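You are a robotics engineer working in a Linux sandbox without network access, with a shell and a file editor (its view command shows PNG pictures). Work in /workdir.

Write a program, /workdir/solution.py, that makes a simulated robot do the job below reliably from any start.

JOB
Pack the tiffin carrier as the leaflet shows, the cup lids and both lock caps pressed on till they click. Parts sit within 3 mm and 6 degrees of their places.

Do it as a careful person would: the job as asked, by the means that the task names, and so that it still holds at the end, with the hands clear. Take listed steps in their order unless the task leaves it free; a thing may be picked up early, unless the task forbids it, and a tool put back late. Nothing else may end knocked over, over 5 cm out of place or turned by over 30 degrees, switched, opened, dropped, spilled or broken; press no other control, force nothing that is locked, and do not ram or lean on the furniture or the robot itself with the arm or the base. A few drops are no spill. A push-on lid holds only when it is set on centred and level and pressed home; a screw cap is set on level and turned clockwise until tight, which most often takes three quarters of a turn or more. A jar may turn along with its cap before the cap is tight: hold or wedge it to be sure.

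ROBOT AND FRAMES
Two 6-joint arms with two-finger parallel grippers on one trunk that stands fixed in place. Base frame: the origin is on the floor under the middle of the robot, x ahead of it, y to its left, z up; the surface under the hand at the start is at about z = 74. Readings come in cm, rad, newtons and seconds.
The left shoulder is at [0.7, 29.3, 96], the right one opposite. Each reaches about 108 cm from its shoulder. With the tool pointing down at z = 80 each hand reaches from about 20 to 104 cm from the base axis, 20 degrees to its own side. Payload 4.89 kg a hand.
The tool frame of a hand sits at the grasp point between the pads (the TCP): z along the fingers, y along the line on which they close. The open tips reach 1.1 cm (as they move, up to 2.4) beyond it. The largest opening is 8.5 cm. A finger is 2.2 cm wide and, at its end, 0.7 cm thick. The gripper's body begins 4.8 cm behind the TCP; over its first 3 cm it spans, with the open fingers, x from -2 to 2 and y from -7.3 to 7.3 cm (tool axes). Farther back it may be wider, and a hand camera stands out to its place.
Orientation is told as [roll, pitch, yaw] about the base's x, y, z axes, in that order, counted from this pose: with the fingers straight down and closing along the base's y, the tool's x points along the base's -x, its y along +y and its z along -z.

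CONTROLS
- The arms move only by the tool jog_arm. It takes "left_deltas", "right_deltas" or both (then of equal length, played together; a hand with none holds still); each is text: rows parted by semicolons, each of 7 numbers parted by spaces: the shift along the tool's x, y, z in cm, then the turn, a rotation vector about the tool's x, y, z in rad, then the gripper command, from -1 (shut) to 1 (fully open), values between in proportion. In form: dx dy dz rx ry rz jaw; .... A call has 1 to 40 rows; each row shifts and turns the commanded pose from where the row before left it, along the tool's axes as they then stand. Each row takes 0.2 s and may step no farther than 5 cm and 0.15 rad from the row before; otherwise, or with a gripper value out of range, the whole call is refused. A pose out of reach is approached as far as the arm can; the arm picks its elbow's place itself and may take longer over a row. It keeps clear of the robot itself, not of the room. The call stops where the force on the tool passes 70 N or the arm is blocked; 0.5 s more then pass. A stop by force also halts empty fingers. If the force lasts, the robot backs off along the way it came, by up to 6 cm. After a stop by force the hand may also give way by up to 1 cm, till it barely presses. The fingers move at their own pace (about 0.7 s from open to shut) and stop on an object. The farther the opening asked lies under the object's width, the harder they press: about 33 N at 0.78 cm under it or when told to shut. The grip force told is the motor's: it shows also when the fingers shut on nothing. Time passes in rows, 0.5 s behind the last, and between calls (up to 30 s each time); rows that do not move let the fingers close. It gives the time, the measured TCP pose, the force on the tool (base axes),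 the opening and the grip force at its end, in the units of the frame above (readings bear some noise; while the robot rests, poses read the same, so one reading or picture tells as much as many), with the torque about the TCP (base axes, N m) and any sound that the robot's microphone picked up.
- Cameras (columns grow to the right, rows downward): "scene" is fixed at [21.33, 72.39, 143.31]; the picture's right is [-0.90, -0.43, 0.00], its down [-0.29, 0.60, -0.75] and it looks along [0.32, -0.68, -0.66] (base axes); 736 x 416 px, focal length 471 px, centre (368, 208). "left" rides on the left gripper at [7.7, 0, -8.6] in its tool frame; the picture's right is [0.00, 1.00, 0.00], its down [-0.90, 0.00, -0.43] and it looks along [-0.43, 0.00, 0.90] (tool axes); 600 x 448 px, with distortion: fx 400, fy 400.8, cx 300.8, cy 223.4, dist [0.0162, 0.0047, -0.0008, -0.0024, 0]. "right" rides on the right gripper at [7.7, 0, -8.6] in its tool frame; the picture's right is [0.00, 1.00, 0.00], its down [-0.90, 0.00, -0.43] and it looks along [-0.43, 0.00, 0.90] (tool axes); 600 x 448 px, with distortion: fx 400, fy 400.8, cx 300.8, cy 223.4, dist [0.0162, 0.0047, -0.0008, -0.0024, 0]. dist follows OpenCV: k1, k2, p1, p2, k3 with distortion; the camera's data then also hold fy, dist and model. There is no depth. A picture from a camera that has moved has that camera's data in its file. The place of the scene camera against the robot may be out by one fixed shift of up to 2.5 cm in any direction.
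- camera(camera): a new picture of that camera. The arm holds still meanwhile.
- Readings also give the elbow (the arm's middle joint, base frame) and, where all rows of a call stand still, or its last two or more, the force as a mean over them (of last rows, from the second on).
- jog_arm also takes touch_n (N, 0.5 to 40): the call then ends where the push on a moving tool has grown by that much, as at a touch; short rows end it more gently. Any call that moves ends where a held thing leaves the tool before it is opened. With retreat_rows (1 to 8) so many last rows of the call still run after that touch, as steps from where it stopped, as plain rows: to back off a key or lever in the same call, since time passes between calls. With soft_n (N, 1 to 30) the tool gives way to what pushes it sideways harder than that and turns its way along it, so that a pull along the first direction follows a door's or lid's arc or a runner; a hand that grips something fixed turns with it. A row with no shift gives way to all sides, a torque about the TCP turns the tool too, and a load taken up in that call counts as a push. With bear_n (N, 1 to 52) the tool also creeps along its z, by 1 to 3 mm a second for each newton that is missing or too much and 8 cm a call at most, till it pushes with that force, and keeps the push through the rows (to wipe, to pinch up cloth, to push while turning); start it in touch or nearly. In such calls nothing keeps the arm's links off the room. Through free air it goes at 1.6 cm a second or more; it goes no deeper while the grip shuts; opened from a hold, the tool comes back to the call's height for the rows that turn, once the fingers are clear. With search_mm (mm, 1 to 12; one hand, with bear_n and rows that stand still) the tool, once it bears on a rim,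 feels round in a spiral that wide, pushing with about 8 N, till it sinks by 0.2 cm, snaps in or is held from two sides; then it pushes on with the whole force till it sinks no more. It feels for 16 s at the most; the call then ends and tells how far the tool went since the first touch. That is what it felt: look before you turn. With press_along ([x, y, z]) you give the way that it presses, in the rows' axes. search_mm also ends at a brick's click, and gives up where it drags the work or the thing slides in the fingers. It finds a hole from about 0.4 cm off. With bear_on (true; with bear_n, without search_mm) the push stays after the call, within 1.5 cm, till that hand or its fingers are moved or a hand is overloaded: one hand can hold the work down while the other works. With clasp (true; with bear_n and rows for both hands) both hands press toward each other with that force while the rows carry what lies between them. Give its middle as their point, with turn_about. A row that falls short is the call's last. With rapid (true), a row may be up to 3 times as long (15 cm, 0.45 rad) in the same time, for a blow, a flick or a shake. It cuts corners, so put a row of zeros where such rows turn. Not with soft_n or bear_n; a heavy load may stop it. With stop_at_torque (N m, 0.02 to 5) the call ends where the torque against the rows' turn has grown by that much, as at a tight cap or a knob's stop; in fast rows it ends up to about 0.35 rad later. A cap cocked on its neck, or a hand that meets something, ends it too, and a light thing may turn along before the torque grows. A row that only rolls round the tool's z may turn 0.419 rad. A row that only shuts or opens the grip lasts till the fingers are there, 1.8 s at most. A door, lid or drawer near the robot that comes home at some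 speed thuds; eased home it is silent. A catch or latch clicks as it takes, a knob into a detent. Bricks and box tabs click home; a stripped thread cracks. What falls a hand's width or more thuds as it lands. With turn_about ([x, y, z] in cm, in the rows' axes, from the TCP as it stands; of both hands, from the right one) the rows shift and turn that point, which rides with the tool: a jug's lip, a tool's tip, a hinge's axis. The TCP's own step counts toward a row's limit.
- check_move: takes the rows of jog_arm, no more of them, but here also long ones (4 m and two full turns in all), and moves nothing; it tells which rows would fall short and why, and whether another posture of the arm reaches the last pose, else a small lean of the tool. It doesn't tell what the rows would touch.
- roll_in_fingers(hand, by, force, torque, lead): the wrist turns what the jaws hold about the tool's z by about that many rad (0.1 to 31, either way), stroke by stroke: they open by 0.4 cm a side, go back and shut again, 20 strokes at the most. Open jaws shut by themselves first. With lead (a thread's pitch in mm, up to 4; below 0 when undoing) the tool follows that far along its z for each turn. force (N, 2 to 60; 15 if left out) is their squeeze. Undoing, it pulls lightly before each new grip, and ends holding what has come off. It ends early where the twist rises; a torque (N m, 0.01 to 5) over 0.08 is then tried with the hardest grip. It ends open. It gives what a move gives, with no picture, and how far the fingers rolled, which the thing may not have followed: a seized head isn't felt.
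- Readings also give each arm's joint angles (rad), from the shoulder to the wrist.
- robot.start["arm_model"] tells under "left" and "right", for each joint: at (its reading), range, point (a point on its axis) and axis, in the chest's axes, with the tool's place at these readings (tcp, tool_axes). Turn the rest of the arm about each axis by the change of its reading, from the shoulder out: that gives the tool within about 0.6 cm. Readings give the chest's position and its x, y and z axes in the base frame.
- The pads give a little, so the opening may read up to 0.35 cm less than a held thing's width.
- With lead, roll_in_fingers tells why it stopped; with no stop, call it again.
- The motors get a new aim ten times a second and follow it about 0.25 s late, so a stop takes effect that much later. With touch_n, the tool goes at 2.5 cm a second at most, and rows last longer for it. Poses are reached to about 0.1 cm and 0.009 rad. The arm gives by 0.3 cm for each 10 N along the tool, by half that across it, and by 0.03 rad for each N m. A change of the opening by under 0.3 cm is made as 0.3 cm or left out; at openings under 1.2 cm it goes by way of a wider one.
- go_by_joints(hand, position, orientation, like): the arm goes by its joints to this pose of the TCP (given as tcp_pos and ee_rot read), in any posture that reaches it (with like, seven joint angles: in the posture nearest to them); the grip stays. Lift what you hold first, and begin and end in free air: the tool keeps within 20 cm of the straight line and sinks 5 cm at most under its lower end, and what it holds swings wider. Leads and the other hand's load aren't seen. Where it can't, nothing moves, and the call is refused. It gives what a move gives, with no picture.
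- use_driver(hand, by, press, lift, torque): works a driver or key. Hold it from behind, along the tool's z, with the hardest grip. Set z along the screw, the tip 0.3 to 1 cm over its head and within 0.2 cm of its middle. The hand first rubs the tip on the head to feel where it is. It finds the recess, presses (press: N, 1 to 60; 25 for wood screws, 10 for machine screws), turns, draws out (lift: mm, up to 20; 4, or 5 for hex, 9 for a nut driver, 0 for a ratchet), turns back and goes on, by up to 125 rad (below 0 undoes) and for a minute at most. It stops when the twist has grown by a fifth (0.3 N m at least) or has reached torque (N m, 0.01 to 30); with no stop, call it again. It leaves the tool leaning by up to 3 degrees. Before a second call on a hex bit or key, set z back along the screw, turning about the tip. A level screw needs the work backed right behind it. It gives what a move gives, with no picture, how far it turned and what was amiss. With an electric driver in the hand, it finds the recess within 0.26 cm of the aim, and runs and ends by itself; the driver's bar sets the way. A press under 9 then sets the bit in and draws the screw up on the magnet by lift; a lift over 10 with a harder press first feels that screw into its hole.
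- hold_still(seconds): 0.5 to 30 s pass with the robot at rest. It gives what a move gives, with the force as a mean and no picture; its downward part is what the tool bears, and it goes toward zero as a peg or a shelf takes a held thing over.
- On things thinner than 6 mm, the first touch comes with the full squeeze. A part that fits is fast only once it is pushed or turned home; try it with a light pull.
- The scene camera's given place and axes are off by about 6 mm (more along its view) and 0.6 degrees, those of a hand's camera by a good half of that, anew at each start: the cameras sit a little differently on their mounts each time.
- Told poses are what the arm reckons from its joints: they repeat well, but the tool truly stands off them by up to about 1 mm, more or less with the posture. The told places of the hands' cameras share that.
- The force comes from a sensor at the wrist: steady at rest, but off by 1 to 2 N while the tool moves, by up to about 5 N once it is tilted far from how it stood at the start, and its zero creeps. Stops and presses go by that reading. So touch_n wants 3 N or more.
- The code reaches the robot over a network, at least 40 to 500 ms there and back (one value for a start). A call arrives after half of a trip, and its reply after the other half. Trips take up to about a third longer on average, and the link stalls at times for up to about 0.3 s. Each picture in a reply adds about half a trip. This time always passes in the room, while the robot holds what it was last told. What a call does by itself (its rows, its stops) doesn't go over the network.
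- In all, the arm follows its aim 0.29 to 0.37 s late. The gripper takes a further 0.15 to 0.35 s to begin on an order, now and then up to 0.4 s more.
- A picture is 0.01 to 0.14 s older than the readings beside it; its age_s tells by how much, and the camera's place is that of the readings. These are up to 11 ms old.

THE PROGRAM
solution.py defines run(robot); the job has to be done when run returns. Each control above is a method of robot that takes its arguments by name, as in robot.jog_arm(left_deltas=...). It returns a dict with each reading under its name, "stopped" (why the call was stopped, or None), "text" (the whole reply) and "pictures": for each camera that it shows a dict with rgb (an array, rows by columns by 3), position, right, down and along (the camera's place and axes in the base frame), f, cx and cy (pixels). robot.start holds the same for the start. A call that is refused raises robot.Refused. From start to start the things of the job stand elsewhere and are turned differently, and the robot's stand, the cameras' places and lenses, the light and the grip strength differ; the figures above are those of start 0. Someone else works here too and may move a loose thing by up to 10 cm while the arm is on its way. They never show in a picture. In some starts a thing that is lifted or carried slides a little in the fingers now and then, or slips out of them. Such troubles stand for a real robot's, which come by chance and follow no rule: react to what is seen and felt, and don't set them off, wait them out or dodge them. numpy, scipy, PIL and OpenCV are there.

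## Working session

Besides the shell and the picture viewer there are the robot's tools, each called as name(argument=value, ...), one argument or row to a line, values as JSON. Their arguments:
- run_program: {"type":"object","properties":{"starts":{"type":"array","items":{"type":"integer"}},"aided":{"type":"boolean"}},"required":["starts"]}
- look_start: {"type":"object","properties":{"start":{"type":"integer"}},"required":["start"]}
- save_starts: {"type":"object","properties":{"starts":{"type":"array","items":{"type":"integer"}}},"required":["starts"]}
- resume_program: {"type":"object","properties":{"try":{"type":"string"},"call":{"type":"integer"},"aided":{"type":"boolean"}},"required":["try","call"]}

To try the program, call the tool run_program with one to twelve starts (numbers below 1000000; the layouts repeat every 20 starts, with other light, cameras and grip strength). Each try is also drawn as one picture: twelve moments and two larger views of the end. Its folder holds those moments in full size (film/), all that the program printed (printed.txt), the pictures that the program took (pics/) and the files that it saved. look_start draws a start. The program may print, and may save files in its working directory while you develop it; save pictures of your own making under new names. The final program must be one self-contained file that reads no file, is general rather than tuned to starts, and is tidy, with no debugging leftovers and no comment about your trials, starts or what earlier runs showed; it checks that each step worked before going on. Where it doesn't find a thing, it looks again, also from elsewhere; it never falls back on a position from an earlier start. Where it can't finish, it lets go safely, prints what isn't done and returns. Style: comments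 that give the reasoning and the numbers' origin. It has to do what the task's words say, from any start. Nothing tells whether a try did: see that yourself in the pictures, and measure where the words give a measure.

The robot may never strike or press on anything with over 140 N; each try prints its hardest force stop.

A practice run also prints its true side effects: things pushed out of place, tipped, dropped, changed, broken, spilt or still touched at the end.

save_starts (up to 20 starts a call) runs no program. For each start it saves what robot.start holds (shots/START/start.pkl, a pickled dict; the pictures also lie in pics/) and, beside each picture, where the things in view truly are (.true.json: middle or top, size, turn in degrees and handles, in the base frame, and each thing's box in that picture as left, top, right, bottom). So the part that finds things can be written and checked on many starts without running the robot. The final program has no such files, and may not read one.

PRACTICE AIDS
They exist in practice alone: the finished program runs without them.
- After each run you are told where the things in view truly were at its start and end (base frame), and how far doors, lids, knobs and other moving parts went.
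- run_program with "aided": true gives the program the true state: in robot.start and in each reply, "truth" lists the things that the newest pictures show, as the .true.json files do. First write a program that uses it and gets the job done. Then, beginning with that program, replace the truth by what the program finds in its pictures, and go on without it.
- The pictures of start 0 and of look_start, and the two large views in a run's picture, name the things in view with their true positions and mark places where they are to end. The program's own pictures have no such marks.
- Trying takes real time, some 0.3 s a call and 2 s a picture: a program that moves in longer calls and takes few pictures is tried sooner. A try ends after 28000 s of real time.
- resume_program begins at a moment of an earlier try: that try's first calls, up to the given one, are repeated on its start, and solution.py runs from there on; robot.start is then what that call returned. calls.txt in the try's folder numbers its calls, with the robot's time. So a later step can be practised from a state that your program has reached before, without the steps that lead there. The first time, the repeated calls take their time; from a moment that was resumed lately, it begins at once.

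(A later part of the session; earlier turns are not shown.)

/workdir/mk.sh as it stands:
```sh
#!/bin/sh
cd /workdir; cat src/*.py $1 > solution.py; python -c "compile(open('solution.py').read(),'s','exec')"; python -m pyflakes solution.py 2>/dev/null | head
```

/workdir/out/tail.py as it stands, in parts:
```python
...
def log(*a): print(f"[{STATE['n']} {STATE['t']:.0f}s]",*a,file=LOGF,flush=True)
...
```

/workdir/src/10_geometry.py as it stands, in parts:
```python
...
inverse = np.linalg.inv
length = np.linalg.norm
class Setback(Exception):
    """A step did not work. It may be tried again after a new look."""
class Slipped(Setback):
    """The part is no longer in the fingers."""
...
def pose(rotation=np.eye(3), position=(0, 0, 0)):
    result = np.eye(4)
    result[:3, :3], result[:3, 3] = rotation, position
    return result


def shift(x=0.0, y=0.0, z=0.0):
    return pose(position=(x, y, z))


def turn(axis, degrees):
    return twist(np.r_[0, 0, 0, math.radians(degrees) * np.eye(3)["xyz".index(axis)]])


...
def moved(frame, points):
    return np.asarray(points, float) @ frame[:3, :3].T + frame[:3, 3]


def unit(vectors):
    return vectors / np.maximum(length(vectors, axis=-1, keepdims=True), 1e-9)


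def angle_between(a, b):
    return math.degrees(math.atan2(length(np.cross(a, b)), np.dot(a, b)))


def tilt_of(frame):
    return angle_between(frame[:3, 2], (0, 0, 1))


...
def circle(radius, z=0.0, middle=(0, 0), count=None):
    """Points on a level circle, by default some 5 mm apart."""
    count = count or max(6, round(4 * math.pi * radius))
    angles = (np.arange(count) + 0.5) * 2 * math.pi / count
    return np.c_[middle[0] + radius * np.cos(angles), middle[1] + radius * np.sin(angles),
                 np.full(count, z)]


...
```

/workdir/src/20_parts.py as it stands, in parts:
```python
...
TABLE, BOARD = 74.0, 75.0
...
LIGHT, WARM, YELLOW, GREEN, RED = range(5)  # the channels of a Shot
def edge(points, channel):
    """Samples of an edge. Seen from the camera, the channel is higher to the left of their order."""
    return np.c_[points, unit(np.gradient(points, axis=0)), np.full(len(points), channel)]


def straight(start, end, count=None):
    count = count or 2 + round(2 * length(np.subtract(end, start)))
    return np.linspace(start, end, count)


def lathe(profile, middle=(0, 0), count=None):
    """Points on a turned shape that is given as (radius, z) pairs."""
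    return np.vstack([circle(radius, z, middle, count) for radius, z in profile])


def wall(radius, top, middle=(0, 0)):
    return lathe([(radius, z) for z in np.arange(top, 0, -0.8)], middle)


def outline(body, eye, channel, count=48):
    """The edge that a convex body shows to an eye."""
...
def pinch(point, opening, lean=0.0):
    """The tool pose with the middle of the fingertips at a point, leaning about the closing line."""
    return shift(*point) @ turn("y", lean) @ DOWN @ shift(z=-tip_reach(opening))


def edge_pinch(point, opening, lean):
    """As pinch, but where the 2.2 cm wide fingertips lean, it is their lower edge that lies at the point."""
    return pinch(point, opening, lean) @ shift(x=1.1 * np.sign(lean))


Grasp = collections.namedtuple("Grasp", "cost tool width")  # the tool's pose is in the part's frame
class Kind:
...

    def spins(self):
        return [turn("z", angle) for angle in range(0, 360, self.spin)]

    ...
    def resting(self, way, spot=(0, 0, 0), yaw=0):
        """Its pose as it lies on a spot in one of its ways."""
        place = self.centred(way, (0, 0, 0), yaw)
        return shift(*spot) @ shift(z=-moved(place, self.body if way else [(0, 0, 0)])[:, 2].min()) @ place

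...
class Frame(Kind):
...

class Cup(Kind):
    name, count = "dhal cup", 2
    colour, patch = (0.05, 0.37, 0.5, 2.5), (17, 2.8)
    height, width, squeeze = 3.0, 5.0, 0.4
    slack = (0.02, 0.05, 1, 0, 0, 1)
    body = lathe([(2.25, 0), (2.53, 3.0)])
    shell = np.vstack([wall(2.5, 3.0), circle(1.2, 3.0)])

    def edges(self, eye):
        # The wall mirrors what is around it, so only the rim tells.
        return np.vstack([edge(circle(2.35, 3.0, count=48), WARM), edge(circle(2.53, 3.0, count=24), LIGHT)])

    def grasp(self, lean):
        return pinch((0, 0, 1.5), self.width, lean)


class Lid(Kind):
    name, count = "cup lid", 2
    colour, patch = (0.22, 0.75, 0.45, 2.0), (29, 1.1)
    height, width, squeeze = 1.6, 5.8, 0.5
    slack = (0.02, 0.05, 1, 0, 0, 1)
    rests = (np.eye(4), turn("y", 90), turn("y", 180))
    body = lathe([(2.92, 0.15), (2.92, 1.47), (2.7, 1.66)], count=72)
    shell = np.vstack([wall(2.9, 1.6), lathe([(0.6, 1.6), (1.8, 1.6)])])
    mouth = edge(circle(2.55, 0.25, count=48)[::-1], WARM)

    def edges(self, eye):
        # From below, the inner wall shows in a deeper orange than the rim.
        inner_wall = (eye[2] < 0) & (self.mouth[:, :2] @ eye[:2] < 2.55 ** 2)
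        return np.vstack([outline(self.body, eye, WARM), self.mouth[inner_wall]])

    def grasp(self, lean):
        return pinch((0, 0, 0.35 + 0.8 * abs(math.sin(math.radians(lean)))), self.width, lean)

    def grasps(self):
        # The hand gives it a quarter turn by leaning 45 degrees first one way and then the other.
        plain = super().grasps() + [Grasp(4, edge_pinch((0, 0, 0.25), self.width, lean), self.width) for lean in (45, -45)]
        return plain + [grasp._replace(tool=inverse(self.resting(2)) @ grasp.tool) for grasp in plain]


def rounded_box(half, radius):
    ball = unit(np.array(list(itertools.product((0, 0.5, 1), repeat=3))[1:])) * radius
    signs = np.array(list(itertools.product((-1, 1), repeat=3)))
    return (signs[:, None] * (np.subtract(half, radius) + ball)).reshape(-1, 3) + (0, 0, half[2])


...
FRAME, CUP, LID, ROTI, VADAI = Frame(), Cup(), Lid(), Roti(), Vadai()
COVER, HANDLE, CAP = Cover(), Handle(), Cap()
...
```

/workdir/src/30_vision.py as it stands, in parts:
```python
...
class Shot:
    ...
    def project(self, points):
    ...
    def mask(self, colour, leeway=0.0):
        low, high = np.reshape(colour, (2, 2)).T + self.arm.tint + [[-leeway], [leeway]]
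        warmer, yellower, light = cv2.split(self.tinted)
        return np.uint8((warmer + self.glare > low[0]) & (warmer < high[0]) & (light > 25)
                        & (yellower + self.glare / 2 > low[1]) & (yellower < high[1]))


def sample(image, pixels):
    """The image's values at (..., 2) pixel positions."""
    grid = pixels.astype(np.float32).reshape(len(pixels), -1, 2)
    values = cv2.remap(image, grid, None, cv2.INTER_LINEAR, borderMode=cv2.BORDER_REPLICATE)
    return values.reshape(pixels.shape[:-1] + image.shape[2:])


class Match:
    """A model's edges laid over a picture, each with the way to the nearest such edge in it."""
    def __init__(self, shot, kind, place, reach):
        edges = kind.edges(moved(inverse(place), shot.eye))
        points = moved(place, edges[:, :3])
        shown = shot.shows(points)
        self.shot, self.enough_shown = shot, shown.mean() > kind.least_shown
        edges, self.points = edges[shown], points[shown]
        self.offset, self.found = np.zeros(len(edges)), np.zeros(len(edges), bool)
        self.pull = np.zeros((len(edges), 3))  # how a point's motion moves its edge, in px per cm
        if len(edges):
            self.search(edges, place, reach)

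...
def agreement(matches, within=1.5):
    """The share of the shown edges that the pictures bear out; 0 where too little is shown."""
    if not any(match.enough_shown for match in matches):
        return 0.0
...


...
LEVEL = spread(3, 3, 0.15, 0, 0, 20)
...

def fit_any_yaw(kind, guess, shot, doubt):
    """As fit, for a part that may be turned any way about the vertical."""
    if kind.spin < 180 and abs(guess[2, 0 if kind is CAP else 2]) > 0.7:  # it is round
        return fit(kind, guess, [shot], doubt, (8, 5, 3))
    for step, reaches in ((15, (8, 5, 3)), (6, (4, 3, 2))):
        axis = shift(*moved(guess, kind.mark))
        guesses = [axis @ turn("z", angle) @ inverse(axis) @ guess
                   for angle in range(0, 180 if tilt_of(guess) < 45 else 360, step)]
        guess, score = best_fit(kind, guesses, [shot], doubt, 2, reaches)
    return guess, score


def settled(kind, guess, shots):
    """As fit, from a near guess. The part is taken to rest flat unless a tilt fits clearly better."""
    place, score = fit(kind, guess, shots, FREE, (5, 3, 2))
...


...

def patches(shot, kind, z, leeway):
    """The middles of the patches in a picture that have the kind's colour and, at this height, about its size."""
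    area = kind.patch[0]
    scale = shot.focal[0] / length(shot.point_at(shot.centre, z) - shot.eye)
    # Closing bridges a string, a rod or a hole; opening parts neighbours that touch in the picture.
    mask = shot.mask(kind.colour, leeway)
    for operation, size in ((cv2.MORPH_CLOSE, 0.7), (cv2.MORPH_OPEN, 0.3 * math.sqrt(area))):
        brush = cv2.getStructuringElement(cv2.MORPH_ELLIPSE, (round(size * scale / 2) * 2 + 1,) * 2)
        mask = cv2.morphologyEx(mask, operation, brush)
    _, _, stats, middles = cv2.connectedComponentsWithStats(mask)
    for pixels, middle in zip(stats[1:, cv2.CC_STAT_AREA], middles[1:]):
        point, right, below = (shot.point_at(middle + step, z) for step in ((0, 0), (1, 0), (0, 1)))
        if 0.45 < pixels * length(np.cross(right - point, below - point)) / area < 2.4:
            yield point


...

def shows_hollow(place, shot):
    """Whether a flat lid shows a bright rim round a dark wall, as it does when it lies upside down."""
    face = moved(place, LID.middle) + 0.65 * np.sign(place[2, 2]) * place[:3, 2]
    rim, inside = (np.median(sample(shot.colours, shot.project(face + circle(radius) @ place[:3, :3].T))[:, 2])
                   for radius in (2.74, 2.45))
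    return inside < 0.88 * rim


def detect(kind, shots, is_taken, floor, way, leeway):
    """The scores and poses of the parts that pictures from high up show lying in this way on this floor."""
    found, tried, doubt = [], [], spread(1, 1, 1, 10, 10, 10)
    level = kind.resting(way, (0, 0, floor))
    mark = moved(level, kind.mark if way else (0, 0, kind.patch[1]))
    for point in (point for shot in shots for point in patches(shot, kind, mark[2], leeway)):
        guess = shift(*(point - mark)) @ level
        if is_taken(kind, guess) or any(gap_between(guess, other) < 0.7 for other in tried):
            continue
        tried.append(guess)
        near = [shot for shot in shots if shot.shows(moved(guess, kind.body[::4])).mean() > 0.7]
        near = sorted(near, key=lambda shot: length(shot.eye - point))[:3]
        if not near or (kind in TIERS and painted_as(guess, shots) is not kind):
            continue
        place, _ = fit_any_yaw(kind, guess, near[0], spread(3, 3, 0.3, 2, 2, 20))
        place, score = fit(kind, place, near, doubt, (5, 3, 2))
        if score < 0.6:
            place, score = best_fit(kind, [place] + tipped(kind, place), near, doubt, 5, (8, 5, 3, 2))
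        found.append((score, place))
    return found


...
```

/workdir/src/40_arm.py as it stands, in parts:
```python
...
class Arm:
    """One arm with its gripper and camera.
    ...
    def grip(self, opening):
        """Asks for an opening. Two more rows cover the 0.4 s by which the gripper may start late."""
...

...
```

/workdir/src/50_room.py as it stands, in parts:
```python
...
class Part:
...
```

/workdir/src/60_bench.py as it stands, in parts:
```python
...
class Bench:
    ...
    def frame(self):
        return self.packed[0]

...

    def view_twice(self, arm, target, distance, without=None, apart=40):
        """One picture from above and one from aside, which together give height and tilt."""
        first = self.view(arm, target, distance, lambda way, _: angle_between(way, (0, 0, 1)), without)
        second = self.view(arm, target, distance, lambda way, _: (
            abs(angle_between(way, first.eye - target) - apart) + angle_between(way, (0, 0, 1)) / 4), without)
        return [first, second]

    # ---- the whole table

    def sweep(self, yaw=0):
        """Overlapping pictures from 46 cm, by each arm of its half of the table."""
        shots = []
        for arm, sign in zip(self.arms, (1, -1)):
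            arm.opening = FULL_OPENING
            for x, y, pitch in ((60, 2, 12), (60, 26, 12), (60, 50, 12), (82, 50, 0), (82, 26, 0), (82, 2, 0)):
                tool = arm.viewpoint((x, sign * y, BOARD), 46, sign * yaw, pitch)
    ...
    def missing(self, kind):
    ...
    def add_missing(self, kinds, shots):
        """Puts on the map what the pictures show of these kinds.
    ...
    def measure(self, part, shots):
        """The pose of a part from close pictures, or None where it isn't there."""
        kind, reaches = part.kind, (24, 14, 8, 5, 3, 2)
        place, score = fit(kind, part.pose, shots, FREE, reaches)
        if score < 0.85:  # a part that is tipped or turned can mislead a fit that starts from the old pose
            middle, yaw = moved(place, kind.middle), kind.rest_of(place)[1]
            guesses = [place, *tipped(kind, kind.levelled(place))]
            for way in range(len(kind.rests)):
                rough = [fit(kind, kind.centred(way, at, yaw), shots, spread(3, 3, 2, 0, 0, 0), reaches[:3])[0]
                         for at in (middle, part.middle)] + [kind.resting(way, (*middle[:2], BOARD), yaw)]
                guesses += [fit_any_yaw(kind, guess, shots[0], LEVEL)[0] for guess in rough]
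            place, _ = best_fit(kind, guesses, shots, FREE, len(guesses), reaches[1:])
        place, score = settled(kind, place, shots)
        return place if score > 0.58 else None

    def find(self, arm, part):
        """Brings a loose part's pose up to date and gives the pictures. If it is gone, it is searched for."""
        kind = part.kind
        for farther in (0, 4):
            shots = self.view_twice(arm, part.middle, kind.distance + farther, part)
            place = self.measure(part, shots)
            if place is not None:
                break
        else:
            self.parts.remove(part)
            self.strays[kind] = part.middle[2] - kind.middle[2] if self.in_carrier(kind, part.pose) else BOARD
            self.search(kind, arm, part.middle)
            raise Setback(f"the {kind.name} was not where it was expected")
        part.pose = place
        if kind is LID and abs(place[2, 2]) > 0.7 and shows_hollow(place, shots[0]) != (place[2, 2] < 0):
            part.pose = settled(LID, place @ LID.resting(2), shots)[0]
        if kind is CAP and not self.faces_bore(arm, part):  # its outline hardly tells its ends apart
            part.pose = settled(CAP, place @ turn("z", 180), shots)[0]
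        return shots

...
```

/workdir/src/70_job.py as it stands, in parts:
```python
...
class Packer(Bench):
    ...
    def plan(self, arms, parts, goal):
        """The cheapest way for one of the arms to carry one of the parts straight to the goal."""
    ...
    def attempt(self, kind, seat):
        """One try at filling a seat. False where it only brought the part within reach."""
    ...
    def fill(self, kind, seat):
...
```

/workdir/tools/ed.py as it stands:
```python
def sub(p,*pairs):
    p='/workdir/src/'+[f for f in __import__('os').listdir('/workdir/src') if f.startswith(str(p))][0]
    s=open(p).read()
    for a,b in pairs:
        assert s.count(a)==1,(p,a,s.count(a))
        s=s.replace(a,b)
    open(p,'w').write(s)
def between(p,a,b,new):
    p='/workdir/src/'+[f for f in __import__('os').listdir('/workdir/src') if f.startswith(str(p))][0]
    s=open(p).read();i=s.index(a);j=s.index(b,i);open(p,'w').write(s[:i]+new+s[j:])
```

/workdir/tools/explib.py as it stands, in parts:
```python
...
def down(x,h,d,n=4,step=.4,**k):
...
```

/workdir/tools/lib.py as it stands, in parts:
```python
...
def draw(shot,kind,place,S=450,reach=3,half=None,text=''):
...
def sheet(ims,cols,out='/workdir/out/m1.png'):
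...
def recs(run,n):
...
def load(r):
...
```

```bash
cd /workdir; grep -H "left the tool" runs/019_*/log.txt runs/020_*/log.txt runs/024_*/log.txt runs/030_*/log.txt | sed -e 's/runs.//' -e 's/.log.txt//' -e 's/the held thing.*is now the//' -e 's/F \[.*\] w/w/' | tr -s ' ' | cut -c1-140; grep -H "slipped\|not in the fingers" runs/0{19,20,24,30}_*/log.txt | grep -v "! attempt\|! carry" | sed -e 's/runs.//' -e 's/.log.txt//' | tr -s ' '
```

```text
019_start11:[139 376s] jog {} stopped in row 14 (left hand): thud tcp [57.0, 30.3, 99.64] w 5.31
019_start9:[89 221s] jog {} stopped in row 9 (left hand): None tcp [65.57, 49.94, 83.5] w 4.61
019_start9:[432 982s] jog {} stopped in row 3 (left hand): None tcp [60.52, -27.38, 77.84] w 4.03
020_start11:[375 964s] jog {} stopped in row 3 (right hand): None tcp [62.89, -37.25, 77.91] w 4.03
020_start2:[501 1241s] jog {} stopped in row 20 (right hand): the held thing left the tool; the commanded pose is now th thud tcp [83.56, -2
020_start2:[527 1296s] jog {} stopped in row 6 (right hand): None tcp [84.05, -27.08, 82.37] w 0.0
020_start2:[549 1345s] jog {} stopped in row 9 (right hand): None tcp [84.06, -27.06, 83.74] w 0.0
020_start4:[390 1007s] jog {} stopped in row 3 (right hand): None tcp [60.14, -20.91, 77.95] w 4.03
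020_start7:[90 241s] jog {} stopped in row 6 (left hand): thud tcp [65.33, 35.5, 95.46] w 4.61
024_start11:[616 1705s] jog {} stopped in row 29 (right hand): the held thing left the tool; the commanded pose is now th None tcp [54.73, -
024_start11:[654 1829s] jog {} stopped in row 6 (right hand): None tcp [62.24, -19.98, 81.0] w 1.19
024_start11:[726 2066s] jog {} stopped in row 9 (left hand): thud tcp [56.77, 1.06, 89.91] w 1.59
024_start14:[632 1599s] jog {} stopped in row 7 (left hand): thud tcp [61.68, 0.78, 97.38] w 1.23
024_start15:[412 1044s] jog {} stopped in row 3 (right hand): None tcp [72.7, -36.45, 77.78] w 4.05
024_start25:[531 1248s] jog {} stopped in row 6 (right hand): None tcp [75.82, -32.17, 82.09] w 0.0
024_start39:[170 482s] jog {} stopped in row 2 (left hand): None tcp [68.02, 10.44, 82.69] w 2.0
024_start40:[115 289s] jog {} stopped in row 10 (left hand): None tcp [60.52, 21.39, 83.56] w 4.51
024_start40:[597 1415s] jog {} stopped in row 8 (right hand): None tcp [60.39, -53.37, 82.41] w 1.2
024_start40:[628 1480s] jog {} stopped in row 7 (right hand): thud tcp [61.04, -50.44, 94.82] w 1.2
024_start7:[829 2017s] jog {} stopped in row 21 (left hand): thud, thud tcp [54.79, -18.61, 104.43] w 1.13
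030_start11:[141 362s] jog {} stopped in row 6 (left hand): None tcp [61.26, 36.17, 82.62] w 4.55
030_start11:[275 720s] jog {} stopped in row 7 (left hand): None tcp [50.66, 9.91, 83.73] w 3.6
030_start11:[607 1474s] jog {} stopped in row 10 (right hand): the held thing left the tool; the commanded pose is now th thud tcp [62.2, -2
030_start167:[469 1117s] jog {} stopped in row 3 (right hand): None tcp [53.19, -1.53, 77.23] w 4.04
030_start18:[95 267s] jog {} stopped in row 10 (left hand): thud tcp [77.88, 10.59, 87.08] w 4.51
030_start18:[638 1649s] jog {} stopped in row 13 (right hand): the held thing left the tool; the commanded pose is now th thud tcp [69.09, -
030_start192:[68 186s] jog {} stopped in row 33 (left hand): None tcp [69.5, 1.58, 99.17] w 0.0
030_start7:[67 178s] jog {} stopped in row 37 (left hand): None tcp [68.27, -3.99, 99.12] w 0.0
019_start9:[89 221s] ! pick the dhal cup slipped out of the fingers
020_start12:[461 1224s] ! check_hold the vadai is not in the fingers
020_start2:[527 1296s] ! pick the cover slipped out of the fingers
020_start2:[549 1345s] ! pick the cover slipped out of the fingers
024_start11:[616 1705s] ! put_down the lock cap slipped out of the fingers
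024_start11:[654 1829s] ! pick the lock cap slipped out of the fingers
024_start11:[726 2066s] ! put_down the lock cap slipped out of the fingers
024_start14:[333 862s] ! check_hold the vadai is not in the fingers
024_start14:[333 862s] ! pick the vadai is not in the fingers
024_start15:[473 1154s] ! check_hold the vadai is not in the fingers
024_start15:[473 1154s] ! pick the vadai is not in the fingers
024_start25:[531 1248s] ! pick the cover slipped out of the fingers
024_start40:[115 289s] ! pick the dhal cup slipped out of the fingers
024_start40:[597 1415s] ! pick the lock cap slipped out of the fingers
024_start7:[829 2017s] ! put_down the lock cap slipped out of the fingers
024_start7:[829 2017s] ! unload the lock cap slipped out of the fingers
030_start11:[141 362s] ! pick the dhal cup slipped out of the fingers
030_start11:[275 720s] ! pick the roti parcel slipped out of the fingers
```

```bash
cd /workdir; export OMP_NUM_THREADS=1 OPENBLAS_NUM_THREADS=1
python - <<'E'
exec(open('tools/ed.py').read())
between(20,"class Cup(Kind):","def rounded_box",'''class Round(Kind):
    """A squat cylinder, which after a fall may lie on its side or upside down."""

    rests = (np.eye(4), turn("y", 88), turn("y", 180))
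    slack = (0.02, 0.05, 1, 0, 0, 1)

    def grasps(self):
        # The hand gives it a quarter turn by leaning 45 degrees first one way and then the other.
        plain = super().grasps() + [Grasp(4, edge_pinch((0, 0, 0.25), self.width, lean), self.width) for lean in (45, -45)]
        return plain + [grasp._replace(tool=inverse(self.resting(2)) @ grasp.tool) for grasp in plain]


class Cup(Round):
    name, count = "dhal cup", 2
    colour, patch = (0.05, 0.37, 0.5, 2.5), (17, 2.8)
    height, width, squeeze = 3.0, 5.0, 0.4
    body = lathe([(2.25, 0), (2.53, 3.0)], count=32)
    shell = np.vstack([wall(2.5, 3.0), circle(1.2, 3.0)])
    dhal, rim, foot = (edge(circle(radius, z, count=48), WARM) for radius, z in ((2.35, 3.0), (2.53, 3.0), (2.25, 0)))

    def sight(self, way):
        return (Frame.colour, 14, np.array([0, 0, 4.2 if way == 1 else 3.0])) if way else super().sight(way)

    def edges_at(self, place, eye):
        eye, up = moved(inverse(place), eye), place[2, :3]
        if up[2] > 0.7:  # the wall mirrors what is around it, so only the rim tells
            return np.vstack([self.dhal, edge(self.rim[::2, :3], LIGHT)])

        def grey(edges, normals):  # the steel stands out where it mirrors the room, not the table
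            view = unit(eye - edges[:, :3])
            facing = (normals * view).sum(1, keepdims=True)
            return (facing[:, 0] > 0.1) & ((2 * facing * normals - view) @ up > -0.1)

        outward = unit(self.foot[:, :3]) - (0, 0, 0.09)
        side, bottom = grey(self.foot, outward), grey(self.foot, np.array([0, 0, -1]))
        found = np.vstack([self.rim[grey(self.rim, outward)], self.foot[bottom & ~side], reverse(self.foot[side & ~bottom]),
                           self.dhal[unit(eye - self.dhal[:, :3])[:, 2] > 0.2]])
        return found if len(found) else self.rim

    def grasp(self, lean):
        return pinch((0, 0, 1.5), self.width, lean)


class Lid(Round):
    name, count = "cup lid", 2
    colour, patch = (0.22, 0.75, 0.45, 2.0), (29, 1.1)
    height, width, squeeze = 1.6, 5.8, 0.5
    body = lathe([(2.92, 0.15), (2.92, 1.47), (2.7, 1.66)], count=72)
    shell = np.vstack([wall(2.9, 1.6), lathe([(0.6, 1.6), (1.8, 1.6)])])
    mouth = reverse(edge(circle(2.55, 0.25, count=48), WARM))

    def edges(self, eye):
        # From below, the inner wall shows in a deeper orange than the rim.
        inner_wall = (eye[2] < 0) & (self.mouth[:, :2] @ eye[:2] < 2.55 ** 2)
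        return np.vstack([outline(self.body, eye, WARM), self.mouth[inner_wall]])

    def grasp(self, lean):
        return pinch((0, 0, 0.35 + 0.8 * abs(math.sin(math.radians(lean)))), self.width, lean)


''')
sub(20,("def straight(",'''def reverse(edges):
    return edges * (1, 1, 1, -1, -1, -1, 1)


def straight('''),
('''    def spins(self):
        return [turn("z", angle)''','''    def edges_at(self, place, eye):
        """The edges that it shows at a place, in its own frame."""
        return self.edges(moved(inverse(place), eye))

    def sight(self, way):
        """The colour, the area and the middle of its patch as it lies at the origin in this way."""
        area, height = self.patch
        return self.colour, area, moved(self.resting(way), self.mark) if way else np.array([0, 0, height])

    def spins(self):
        return [turn("z", angle)'''))
sub(30,("kind.edges(moved(inverse(place), shot.eye))","kind.edges_at(place, shot.eye)"),
('''def patches(shot, kind, z, leeway):
    """The middles of the patches in a picture that have the kind's colour and, at this height, about its size."""
    area = kind.patch[0]
''','''def patches(shot, colour, area, z, leeway):
    """The middles of the patches in a picture that have this colour and, at this height, about this area."""
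'''),
("shot.mask(kind.colour, leeway)","shot.mask(colour, leeway)"),
("""    level = kind.resting(way, (0, 0, floor))
    mark = moved(level, kind.mark if way else (0, 0, kind.patch[1]))
    for point in (point for shot in shots for point in patches(shot, kind, mark[2], leeway)):
        guess = shift(*(point - mark)) @ level
""","""    colour, area, mark = kind.sight(way)
    for point in (point for shot in shots for point in patches(shot, colour, area, floor + mark[2], leeway)):
        guess = kind.resting(way, point - mark)
"""))
between(60,"    def view_twice","    # ---- the whole table",'''    def view_twice(self, arm, target, distance, part=None, apart=40):
        """One picture from above and one from aside, which together give height and tilt.

        A part that lies on its side is best seen from where its top faces.
        """
        face = part.pose[:3, 2] * (1, 1, 0) if part and part.kind is not CAP else np.zeros(3)
        first = self.view(arm, target, distance, lambda way, _: angle_between(way, (0, 0, 1)), part)
        second = self.view(arm, target, distance, lambda way, _: (
            abs(angle_between(way, first.eye - target) - apart) + angle_between(way, (0, 0, 1)) / 4 - 60 * way @ face), part)
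        return [first, second]

''')
sub(60,("""                guesses += [fit_any_yaw(kind, guess, shots[0], LEVEL)[0] for guess in rough]
""","""                rough = [fit_any_yaw(kind, guess, shots[0], LEVEL)[0] for guess in rough]
                # Lying on its side, it looks much the same from above either way round.
                guesses += rough + [spun(kind, guess, 180) for guess in rough if way == 1]
"""))
sub(30,("""        axis = shift(*moved(guess, kind.mark))
        guesses = [axis @ turn("z", angle) @ inverse(axis) @ guess
                   for angle in range(0, 180 if tilt_of(guess) < 45 else 360, step)]
""","""        guesses = [spun(kind, guess, angle) for angle in range(0, 180 if tilt_of(guess) < 45 else 360, step)]
"""),
("def fit_any_yaw(",'''def spun(kind, place, degrees):
    """The pose turned about the vertical through the part's mark."""
    axis = shift(*moved(place, kind.mark))
    return axis @ turn("z", degrees) @ inverse(axis) @ place


def fit_any_yaw('''))
E
cat > tools/k7.py <<'E'
exec(open('/workdir/tools/lib.py').read())
ims=[]
for run,n,cs in (('023',0,(70,72,74,76)),('023',0,(330,332,334,336)),('023',10,(69,71,73,75)),('023',13,(290,292,294,296)),('023',1,(268,270,272,274)),('023',10,(347,349,351,353)),('020',7,(103,105,99,101))):
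    R={r['n']:r for r in recs(run,n)};S=[load(R[c]) for c in cs];b=S[0].bench
    t=[t for t in R[cs[2]]['truth'] if 'dhal' in t['name'] and t['tilt']>40][0];c=np.array(t['centre'])
    b.parts=[p for p in b.parts if p.kind is not CUP or length(p.middle-c)>15 or 0] ;others=list(b.parts);b.strays[CUP]=BOARD
    t0=time.time();b.add_missing([CUP],S[:2]);new=[p for p in b.parts if p not in others]
    print(run,n,cs,t['tilt'],t['yaw'],[((p.middle-c).round(2),round(tilt_of(p.pose)),'%.2f'%agreement([Match(s,CUP,p.pose,3) for s in S[:2]])) for p in new],'%.1fs'%(time.time()-t0))
    p=min(new,key=lambda p:length(p.middle-c)) if new else Part(CUP,CUP.resting(0,(*c[:2],75)))
    for q in (Part(CUP,CUP.resting(0,(c[0]+.5,c[1]-.5,75))),p):
        P=b.measure(q,S[2:]);print('    ',None if P is None else ((moved(P,CUP.middle)-c).round(2),round(tilt_of(P)),P[:3,2],'%.2f'%agreement([Match(s,CUP,P,3) for s in S[2:]])))
    ims+=[draw(s,CUP,p.pose if P is None else P,280,half=85) for s in S[2:]]
sheet(ims,6)
E
python tools/k7.py
```

```text
023 0 (70, 72, 74, 76) 86 -77.0 [(array([-4.17,  5.97, -0.94]), 2, '0.95'), (array([-0.12,  0.24, -0.13]), 88, '0.90')] 0.1s
     (array([-0.25,  0.08, -0.19]), 83, array([-0.96, -0.23,  0.13]), '0.90')
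     (array([-0.25,  0.07, -0.19]), 83, array([-0.96, -0.23,  0.13]), '0.90')
023 0 (330, 332, 334, 336) 86 -130.0 [(array([-0.36,  0.33,  0.01]), 104, '0.89'), (array([ 8.22, -9.32, -0.11]), 93, '0.83')] 0.4s
     (array([-0.37,  0.45,  0.06]), 106, array([ 0.69, -0.67, -0.28]), '0.77')
     (array([-0.37,  0.45,  0.06]), 106, array([ 0.69, -0.67, -0.28]), '0.77')
023 10 (69, 71, 73, 75) 86 -6.0 [(array([ 0.19,  0.03, -0.11]), 88, '0.92'), (array([-6.38,  9.56, -1.9 ]), 3, '0.88')] 0.3s
     (array([-0.04,  0.12, -0.21]), 83, array([-0.  ,  0.99,  0.12]), '0.90')
     (array([-0.03,  0.12, -0.21]), 83, array([-0.  ,  0.99,  0.12]), '0.89')
023 13 (290, 292, 294, 296) 86 44.0 [(array([ 0.  , -0.03, -0.12]), 85, '0.79')] 0.4s
     (array([ 0.05, -0.13, -0.12]), 82, array([ 0.58, -0.81,  0.13]), '0.78')
     (array([ 0.05, -0.13, -0.12]), 83, array([ 0.58, -0.81,  0.13]), '0.78')
023 1 (268, 270, 272, 274) 180 -104.0 [(array([ 0.01,  0.02, -0.16]), 175, '0.93')] 0.3s
     (array([ 0.02, -0.04, -0.11]), 177, array([-0.04,  0.03, -1.  ]), '0.84')
     (array([ 0.02, -0.04, -0.11]), 177, array([-0.04,  0.03, -1.  ]), '0.84')
023 10 (347, 349, 351, 353) 86 -6.0 [(array([ 7.07, -1.97, -1.08]), 174, '0.96'), (array([ 0.01, -0.01, -0.02]), 88, '0.82')] 0.5s
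     (array([-0.01,  0.52,  0.  ]), 105, array([-0.04, -0.96, -0.26]), '0.82')
     (array([-0.01,  0.53,  0.  ]), 105, array([-0.04, -0.96, -0.26]), '0.83')
020 7 (103, 105, 99, 101) 180 143.0 [(array([-0.08, -0.03, -0.26]), 178, '0.97')] 0.3s
     (array([ 0.  ,  0.02, -0.3 ]), 180, array([ 0.,  0., -1.]), '0.93')
     (array([ 0.  ,  0.02, -0.3 ]), 180, array([ 0.,  0., -1.]), '0.93')
```

View /workdir/out/m1.png

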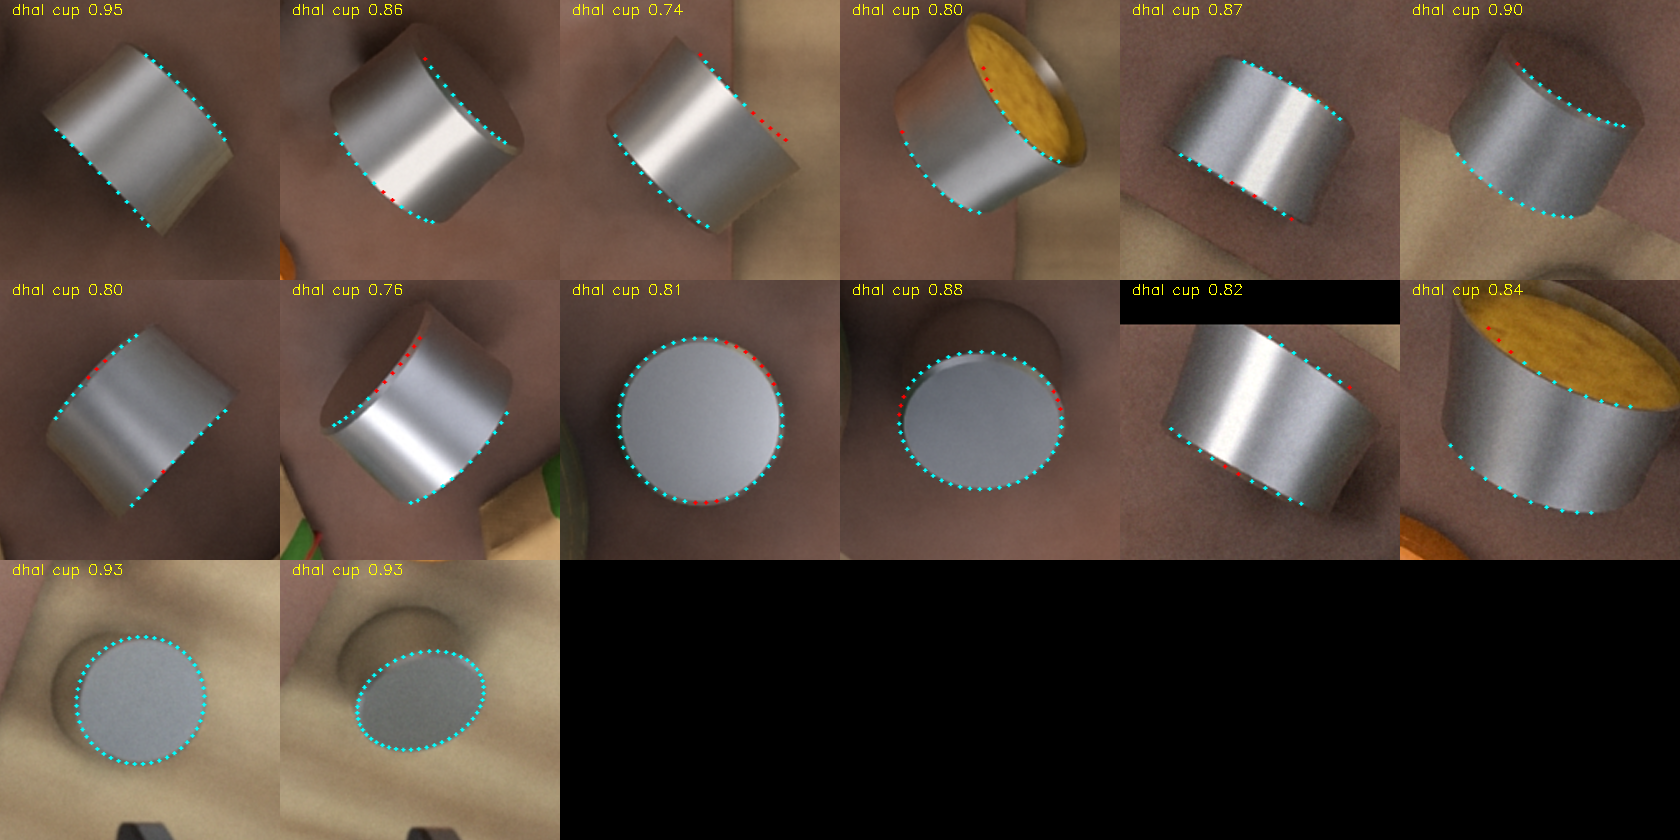

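```bash
cd /workdir; export OMP_NUM_THREADS=1 OPENBLAS_NUM_THREADS=1
python - <<'E'
exec(open('tools/ed.py').read())
sub(20,("""    rests = (np.eye(4), turn("y", 88), turn("y", 180))
    slack""","""    rests = (np.eye(4), turn("y", 90), turn("y", 180))
    slack"""),
("""    body = lathe([(2.25, 0), (2.53, 3.0)], count=32)
""","""    rests = (np.eye(4), turn("y", 85), turn("y", 180))
    body = lathe([(2.25, 0), (2.53, 3.0)], count=32)
"""),
("""        found = np.vstack([self.rim[grey(self.rim, outward)], self.foot[bottom & ~side], reverse(self.foot[side & ~bottom]),
                           self.dhal[unit(eye - self.dhal[:, :3])[:, 2] > 0.2]])
        return found if len(found) else self.rim
""","""        found = np.vstack([self.rim[grey(self.rim, outward)], self.foot[bottom & ~side], reverse(self.foot[side & ~bottom])])
        return found if len(found) > 12 else self.dhal
"""))
between(30,"def shows_hollow","def detect(",'''def is_reversed(kind, place, shots):
    """Whether a flat lid or a cup on its side is the other way round than its outline has suggested."""
    shot = shots[kind is CUP]
    top_shown = place[:3, 2] @ (shot.eye - moved(place, kind.middle)) > 0

    def colour(radius, inset):  # on the end that faces the camera
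        ring = circle(radius, kind.height - inset if top_shown else inset)
        return np.median(sample(shot.colours, shot.project(moved(place, ring))), axis=0)

    if kind is CUP:  # its top is yellow with dhal
        return abs(place[2, 2]) < 0.7 and (colour(1.2, 0)[1] > 0.45) != top_shown
    # From below, a lid shows a bright rim round a dark wall.
    return abs(place[2, 2]) > 0.7 and (colour(2.45, 0.15)[2] < 0.88 * colour(2.74, 0.15)[2]) == top_shown


''')
sub(60,("""        if kind is LID and abs(place[2, 2]) > 0.7 and shows_hollow(place, shots[0]) != (place[2, 2] < 0):
            part.pose = settled(LID, place @ LID.resting(2), shots)[0]
""","""        if kind in (CUP, LID) and is_reversed(kind, place, shots):
            part.pose = settled(kind, place @ kind.resting(2), shots)[0]
"""))
E
sed -i 's/P=b.measure(q,S\[2:\]);print/P=b.measure(q,S[2:]);P=settled(CUP,P@CUP.resting(2),S[2:])[0] if P is not None and is_reversed(CUP,P,S[2:]) else P;print/' tools/k7.py; python tools/k7.py
```

```text
023 0 (70, 72, 74, 76) 86 -77.0 [(array([-4.17,  5.97, -0.94]), 2, '0.95'), (array([-0.14,  0.26, -0.14]), 88, '0.90')] 0.2s
     (array([-0.17,  0.11, -0.17]), 85, array([-0.97, -0.24,  0.09]), '0.84')
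     (array([-0.17,  0.11, -0.17]), 85, array([-0.97, -0.24,  0.09]), '0.83')
023 0 (330, 332, 334, 336) 86 -130.0 [(array([ 8.01, -9.37, -0.22]), 87, '0.98'), (array([-0.1 ,  0.09, -0.02]), 85, '0.96')] 0.4s
     (array([-0.06,  0.17, -0.01]), 85, array([-0.71,  0.7 ,  0.09]), '0.86')
     (array([-0.06,  0.17, -0.01]), 85, array([-0.71,  0.7 ,  0.09]), '0.86')
023 10 (69, 71, 73, 75) 86 -6.0 [(array([ 0.16,  0.3 , -0.09]), 99, '0.89'), (array([-6.38,  9.56, -1.9 ]), 3, '0.88')] 0.3s
     (array([-0.03,  0.07, -0.21]), 85, array([0.01, 1.  , 0.09]), '0.88')
     (array([-0.03,  0.07, -0.21]), 85, array([0.01, 1.  , 0.09]), '0.88')
023 13 (290, 292, 294, 296) 86 44.0 [(array([-0.06, -0.14, -0.03]), 82, '0.72')] 0.5s
     (array([ 0.  , -0.06, -0.09]), 85, array([ 0.56, -0.82,  0.09]), '0.74')
     (array([ 0.  , -0.06, -0.09]), 85, array([ 0.56, -0.82,  0.09]), '0.74')
023 1 (268, 270, 272, 274) 180 -104.0 [(array([ 0.01,  0.02, -0.16]), 175, '0.93')] 0.3s
     (array([ 0.02, -0.04, -0.11]), 177, array([-0.04,  0.03, -1.  ]), '0.84')
     (array([ 0.02, -0.04, -0.11]), 177, array([-0.04,  0.03, -1.  ]), '0.84')
023 10 (347, 349, 351, 353) 86 -6.0 [(array([ 0.09,  0.05, -0.1 ]), 86, '0.97'), (array([ 7.07, -1.97, -1.08]), 174, '0.96')] 0.4s
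     (array([-0.05,  0.13, -0.04]), 85, array([0.01, 1.  , 0.09]), '0.90')
     (array([-0.05,  0.13, -0.04]), 85, array([0.01, 1.  , 0.09]), '0.90')
020 7 (103, 105, 99, 101) 180 143.0 [(array([-0.08, -0.03, -0.26]), 178, '0.97')] 0.3s
     (array([ 0.  ,  0.02, -0.3 ]), 180, array([ 0.,  0., -1.]), '0.93')
     (array([ 0.  ,  0.02, -0.3 ]), 180, array([ 0.,  0., -1.]), '0.93')
```

```bash
cd /workdir; export OMP_NUM_THREADS=1 OPENBLAS_NUM_THREADS=1
python - <<'E'
exec(open('tools/ed.py').read())
between(70,"    def fill(","    def stand_clear",'''    def fill(self, kind, seat):
        patience = 16
        while patience > 0:
            try:
                if self.attempt(kind, seat):
                    return
            except Setback as trouble:
                print(f"Trying again: {trouble}.")
                self.carrier_seen_by = None
            patience -= 6 if self.missing(kind) else 1  # the whole table has then been searched in vain
        raise Setback(f"the {kind.name} could not be packed")

''')
E
cat > dev/slips.py <<'E'

# ---- injected drops (after trace.py)
PROB={'dhal cup':.55,'cup lid':.55,'roti parcel':.45,'vadai':.15,'green tier':.3,'cream tier':.3,'pink tier':.3,'cover':.5,'handle':.6,'lock cap':.25}
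INJ=dict(rng=None,seen=set(),rows=None,over=False)
_pick2=Packer.pick
def pick2(self,plan):
    INJ['rows']=None;INJ['over']=False;_pick2(self,plan)
    rng=INJ['rng']=INJ['rng'] or np.random.default_rng(int(abs(self.arms[0].mount[0,3])*1e7+abs(self.arms[1].correction[0,3])*1e7)%1000000)
    key=len(self.packed)
    if key not in INJ['seen']:
        INJ['seen'].add(key)
        if rng.random()<PROB[plan.part.kind.name]:
            if rng.random()<.45: INJ['over']=True
            else: INJ['rows']=rng.uniform(.15,1)
Packer.pick=pick2
_follow=Arm.follow
def follow(self,tools,**o):
    if self.load and not o and len(tools)>6 and (INJ['rows'] is not None or INJ['over']):
        k=len(tools)-2 if INJ['over'] else max(1,int(INJ['rows']*len(tools)));INJ['rows']=None;INJ['over']=False
        _follow(self,tools[:k]);kind=self.load.kind;load=self.load;self.load=None;self.grip(self.width+1.2);self.load=load
        log('=== DROP',kind.name,'at',moved(self.aim@self.hold,kind.middle),'from frame',moved(inverse(STATE['b'].frame.pose),moved(self.aim@self.hold,kind.middle)))
        raise Slipped(f'(test) {kind.name} dropped')
    return _follow(self,tools,**o)
Arm.follow=follow
_print=print
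def print(*a):
    if not str(a[0]).startswith('Trying'): _print(str(a[0])[:70])
E
cat dev/trace.py dev/slips.py > out/tail.py; ./mk.sh out/tail.py; rm -rf bak/src_025; cp -r src bak/src_031; python tools/t19.py 3 | cut -c1-200
```

```text
3 cup lid 2 at [80.99 30.45]: relay l5.5->way1 lean 45,45 (24s) relay l7.6->way0 lean 45,45 (7s) direct r6.8
3 cup lid 1 at [66.55 28.05]: direct l10.5
3 roti parcel 2 at [80.92 11.02]: relay l7.7->way1 lean 0,50 (7s) direct r3.2
3 handle 1 at [75.78 12.45]: relay l18.7->way0 lean 45,45 (3s) direct r0.8
3 lock cap 1 at [67.97 -1.67]: direct l3.8
```

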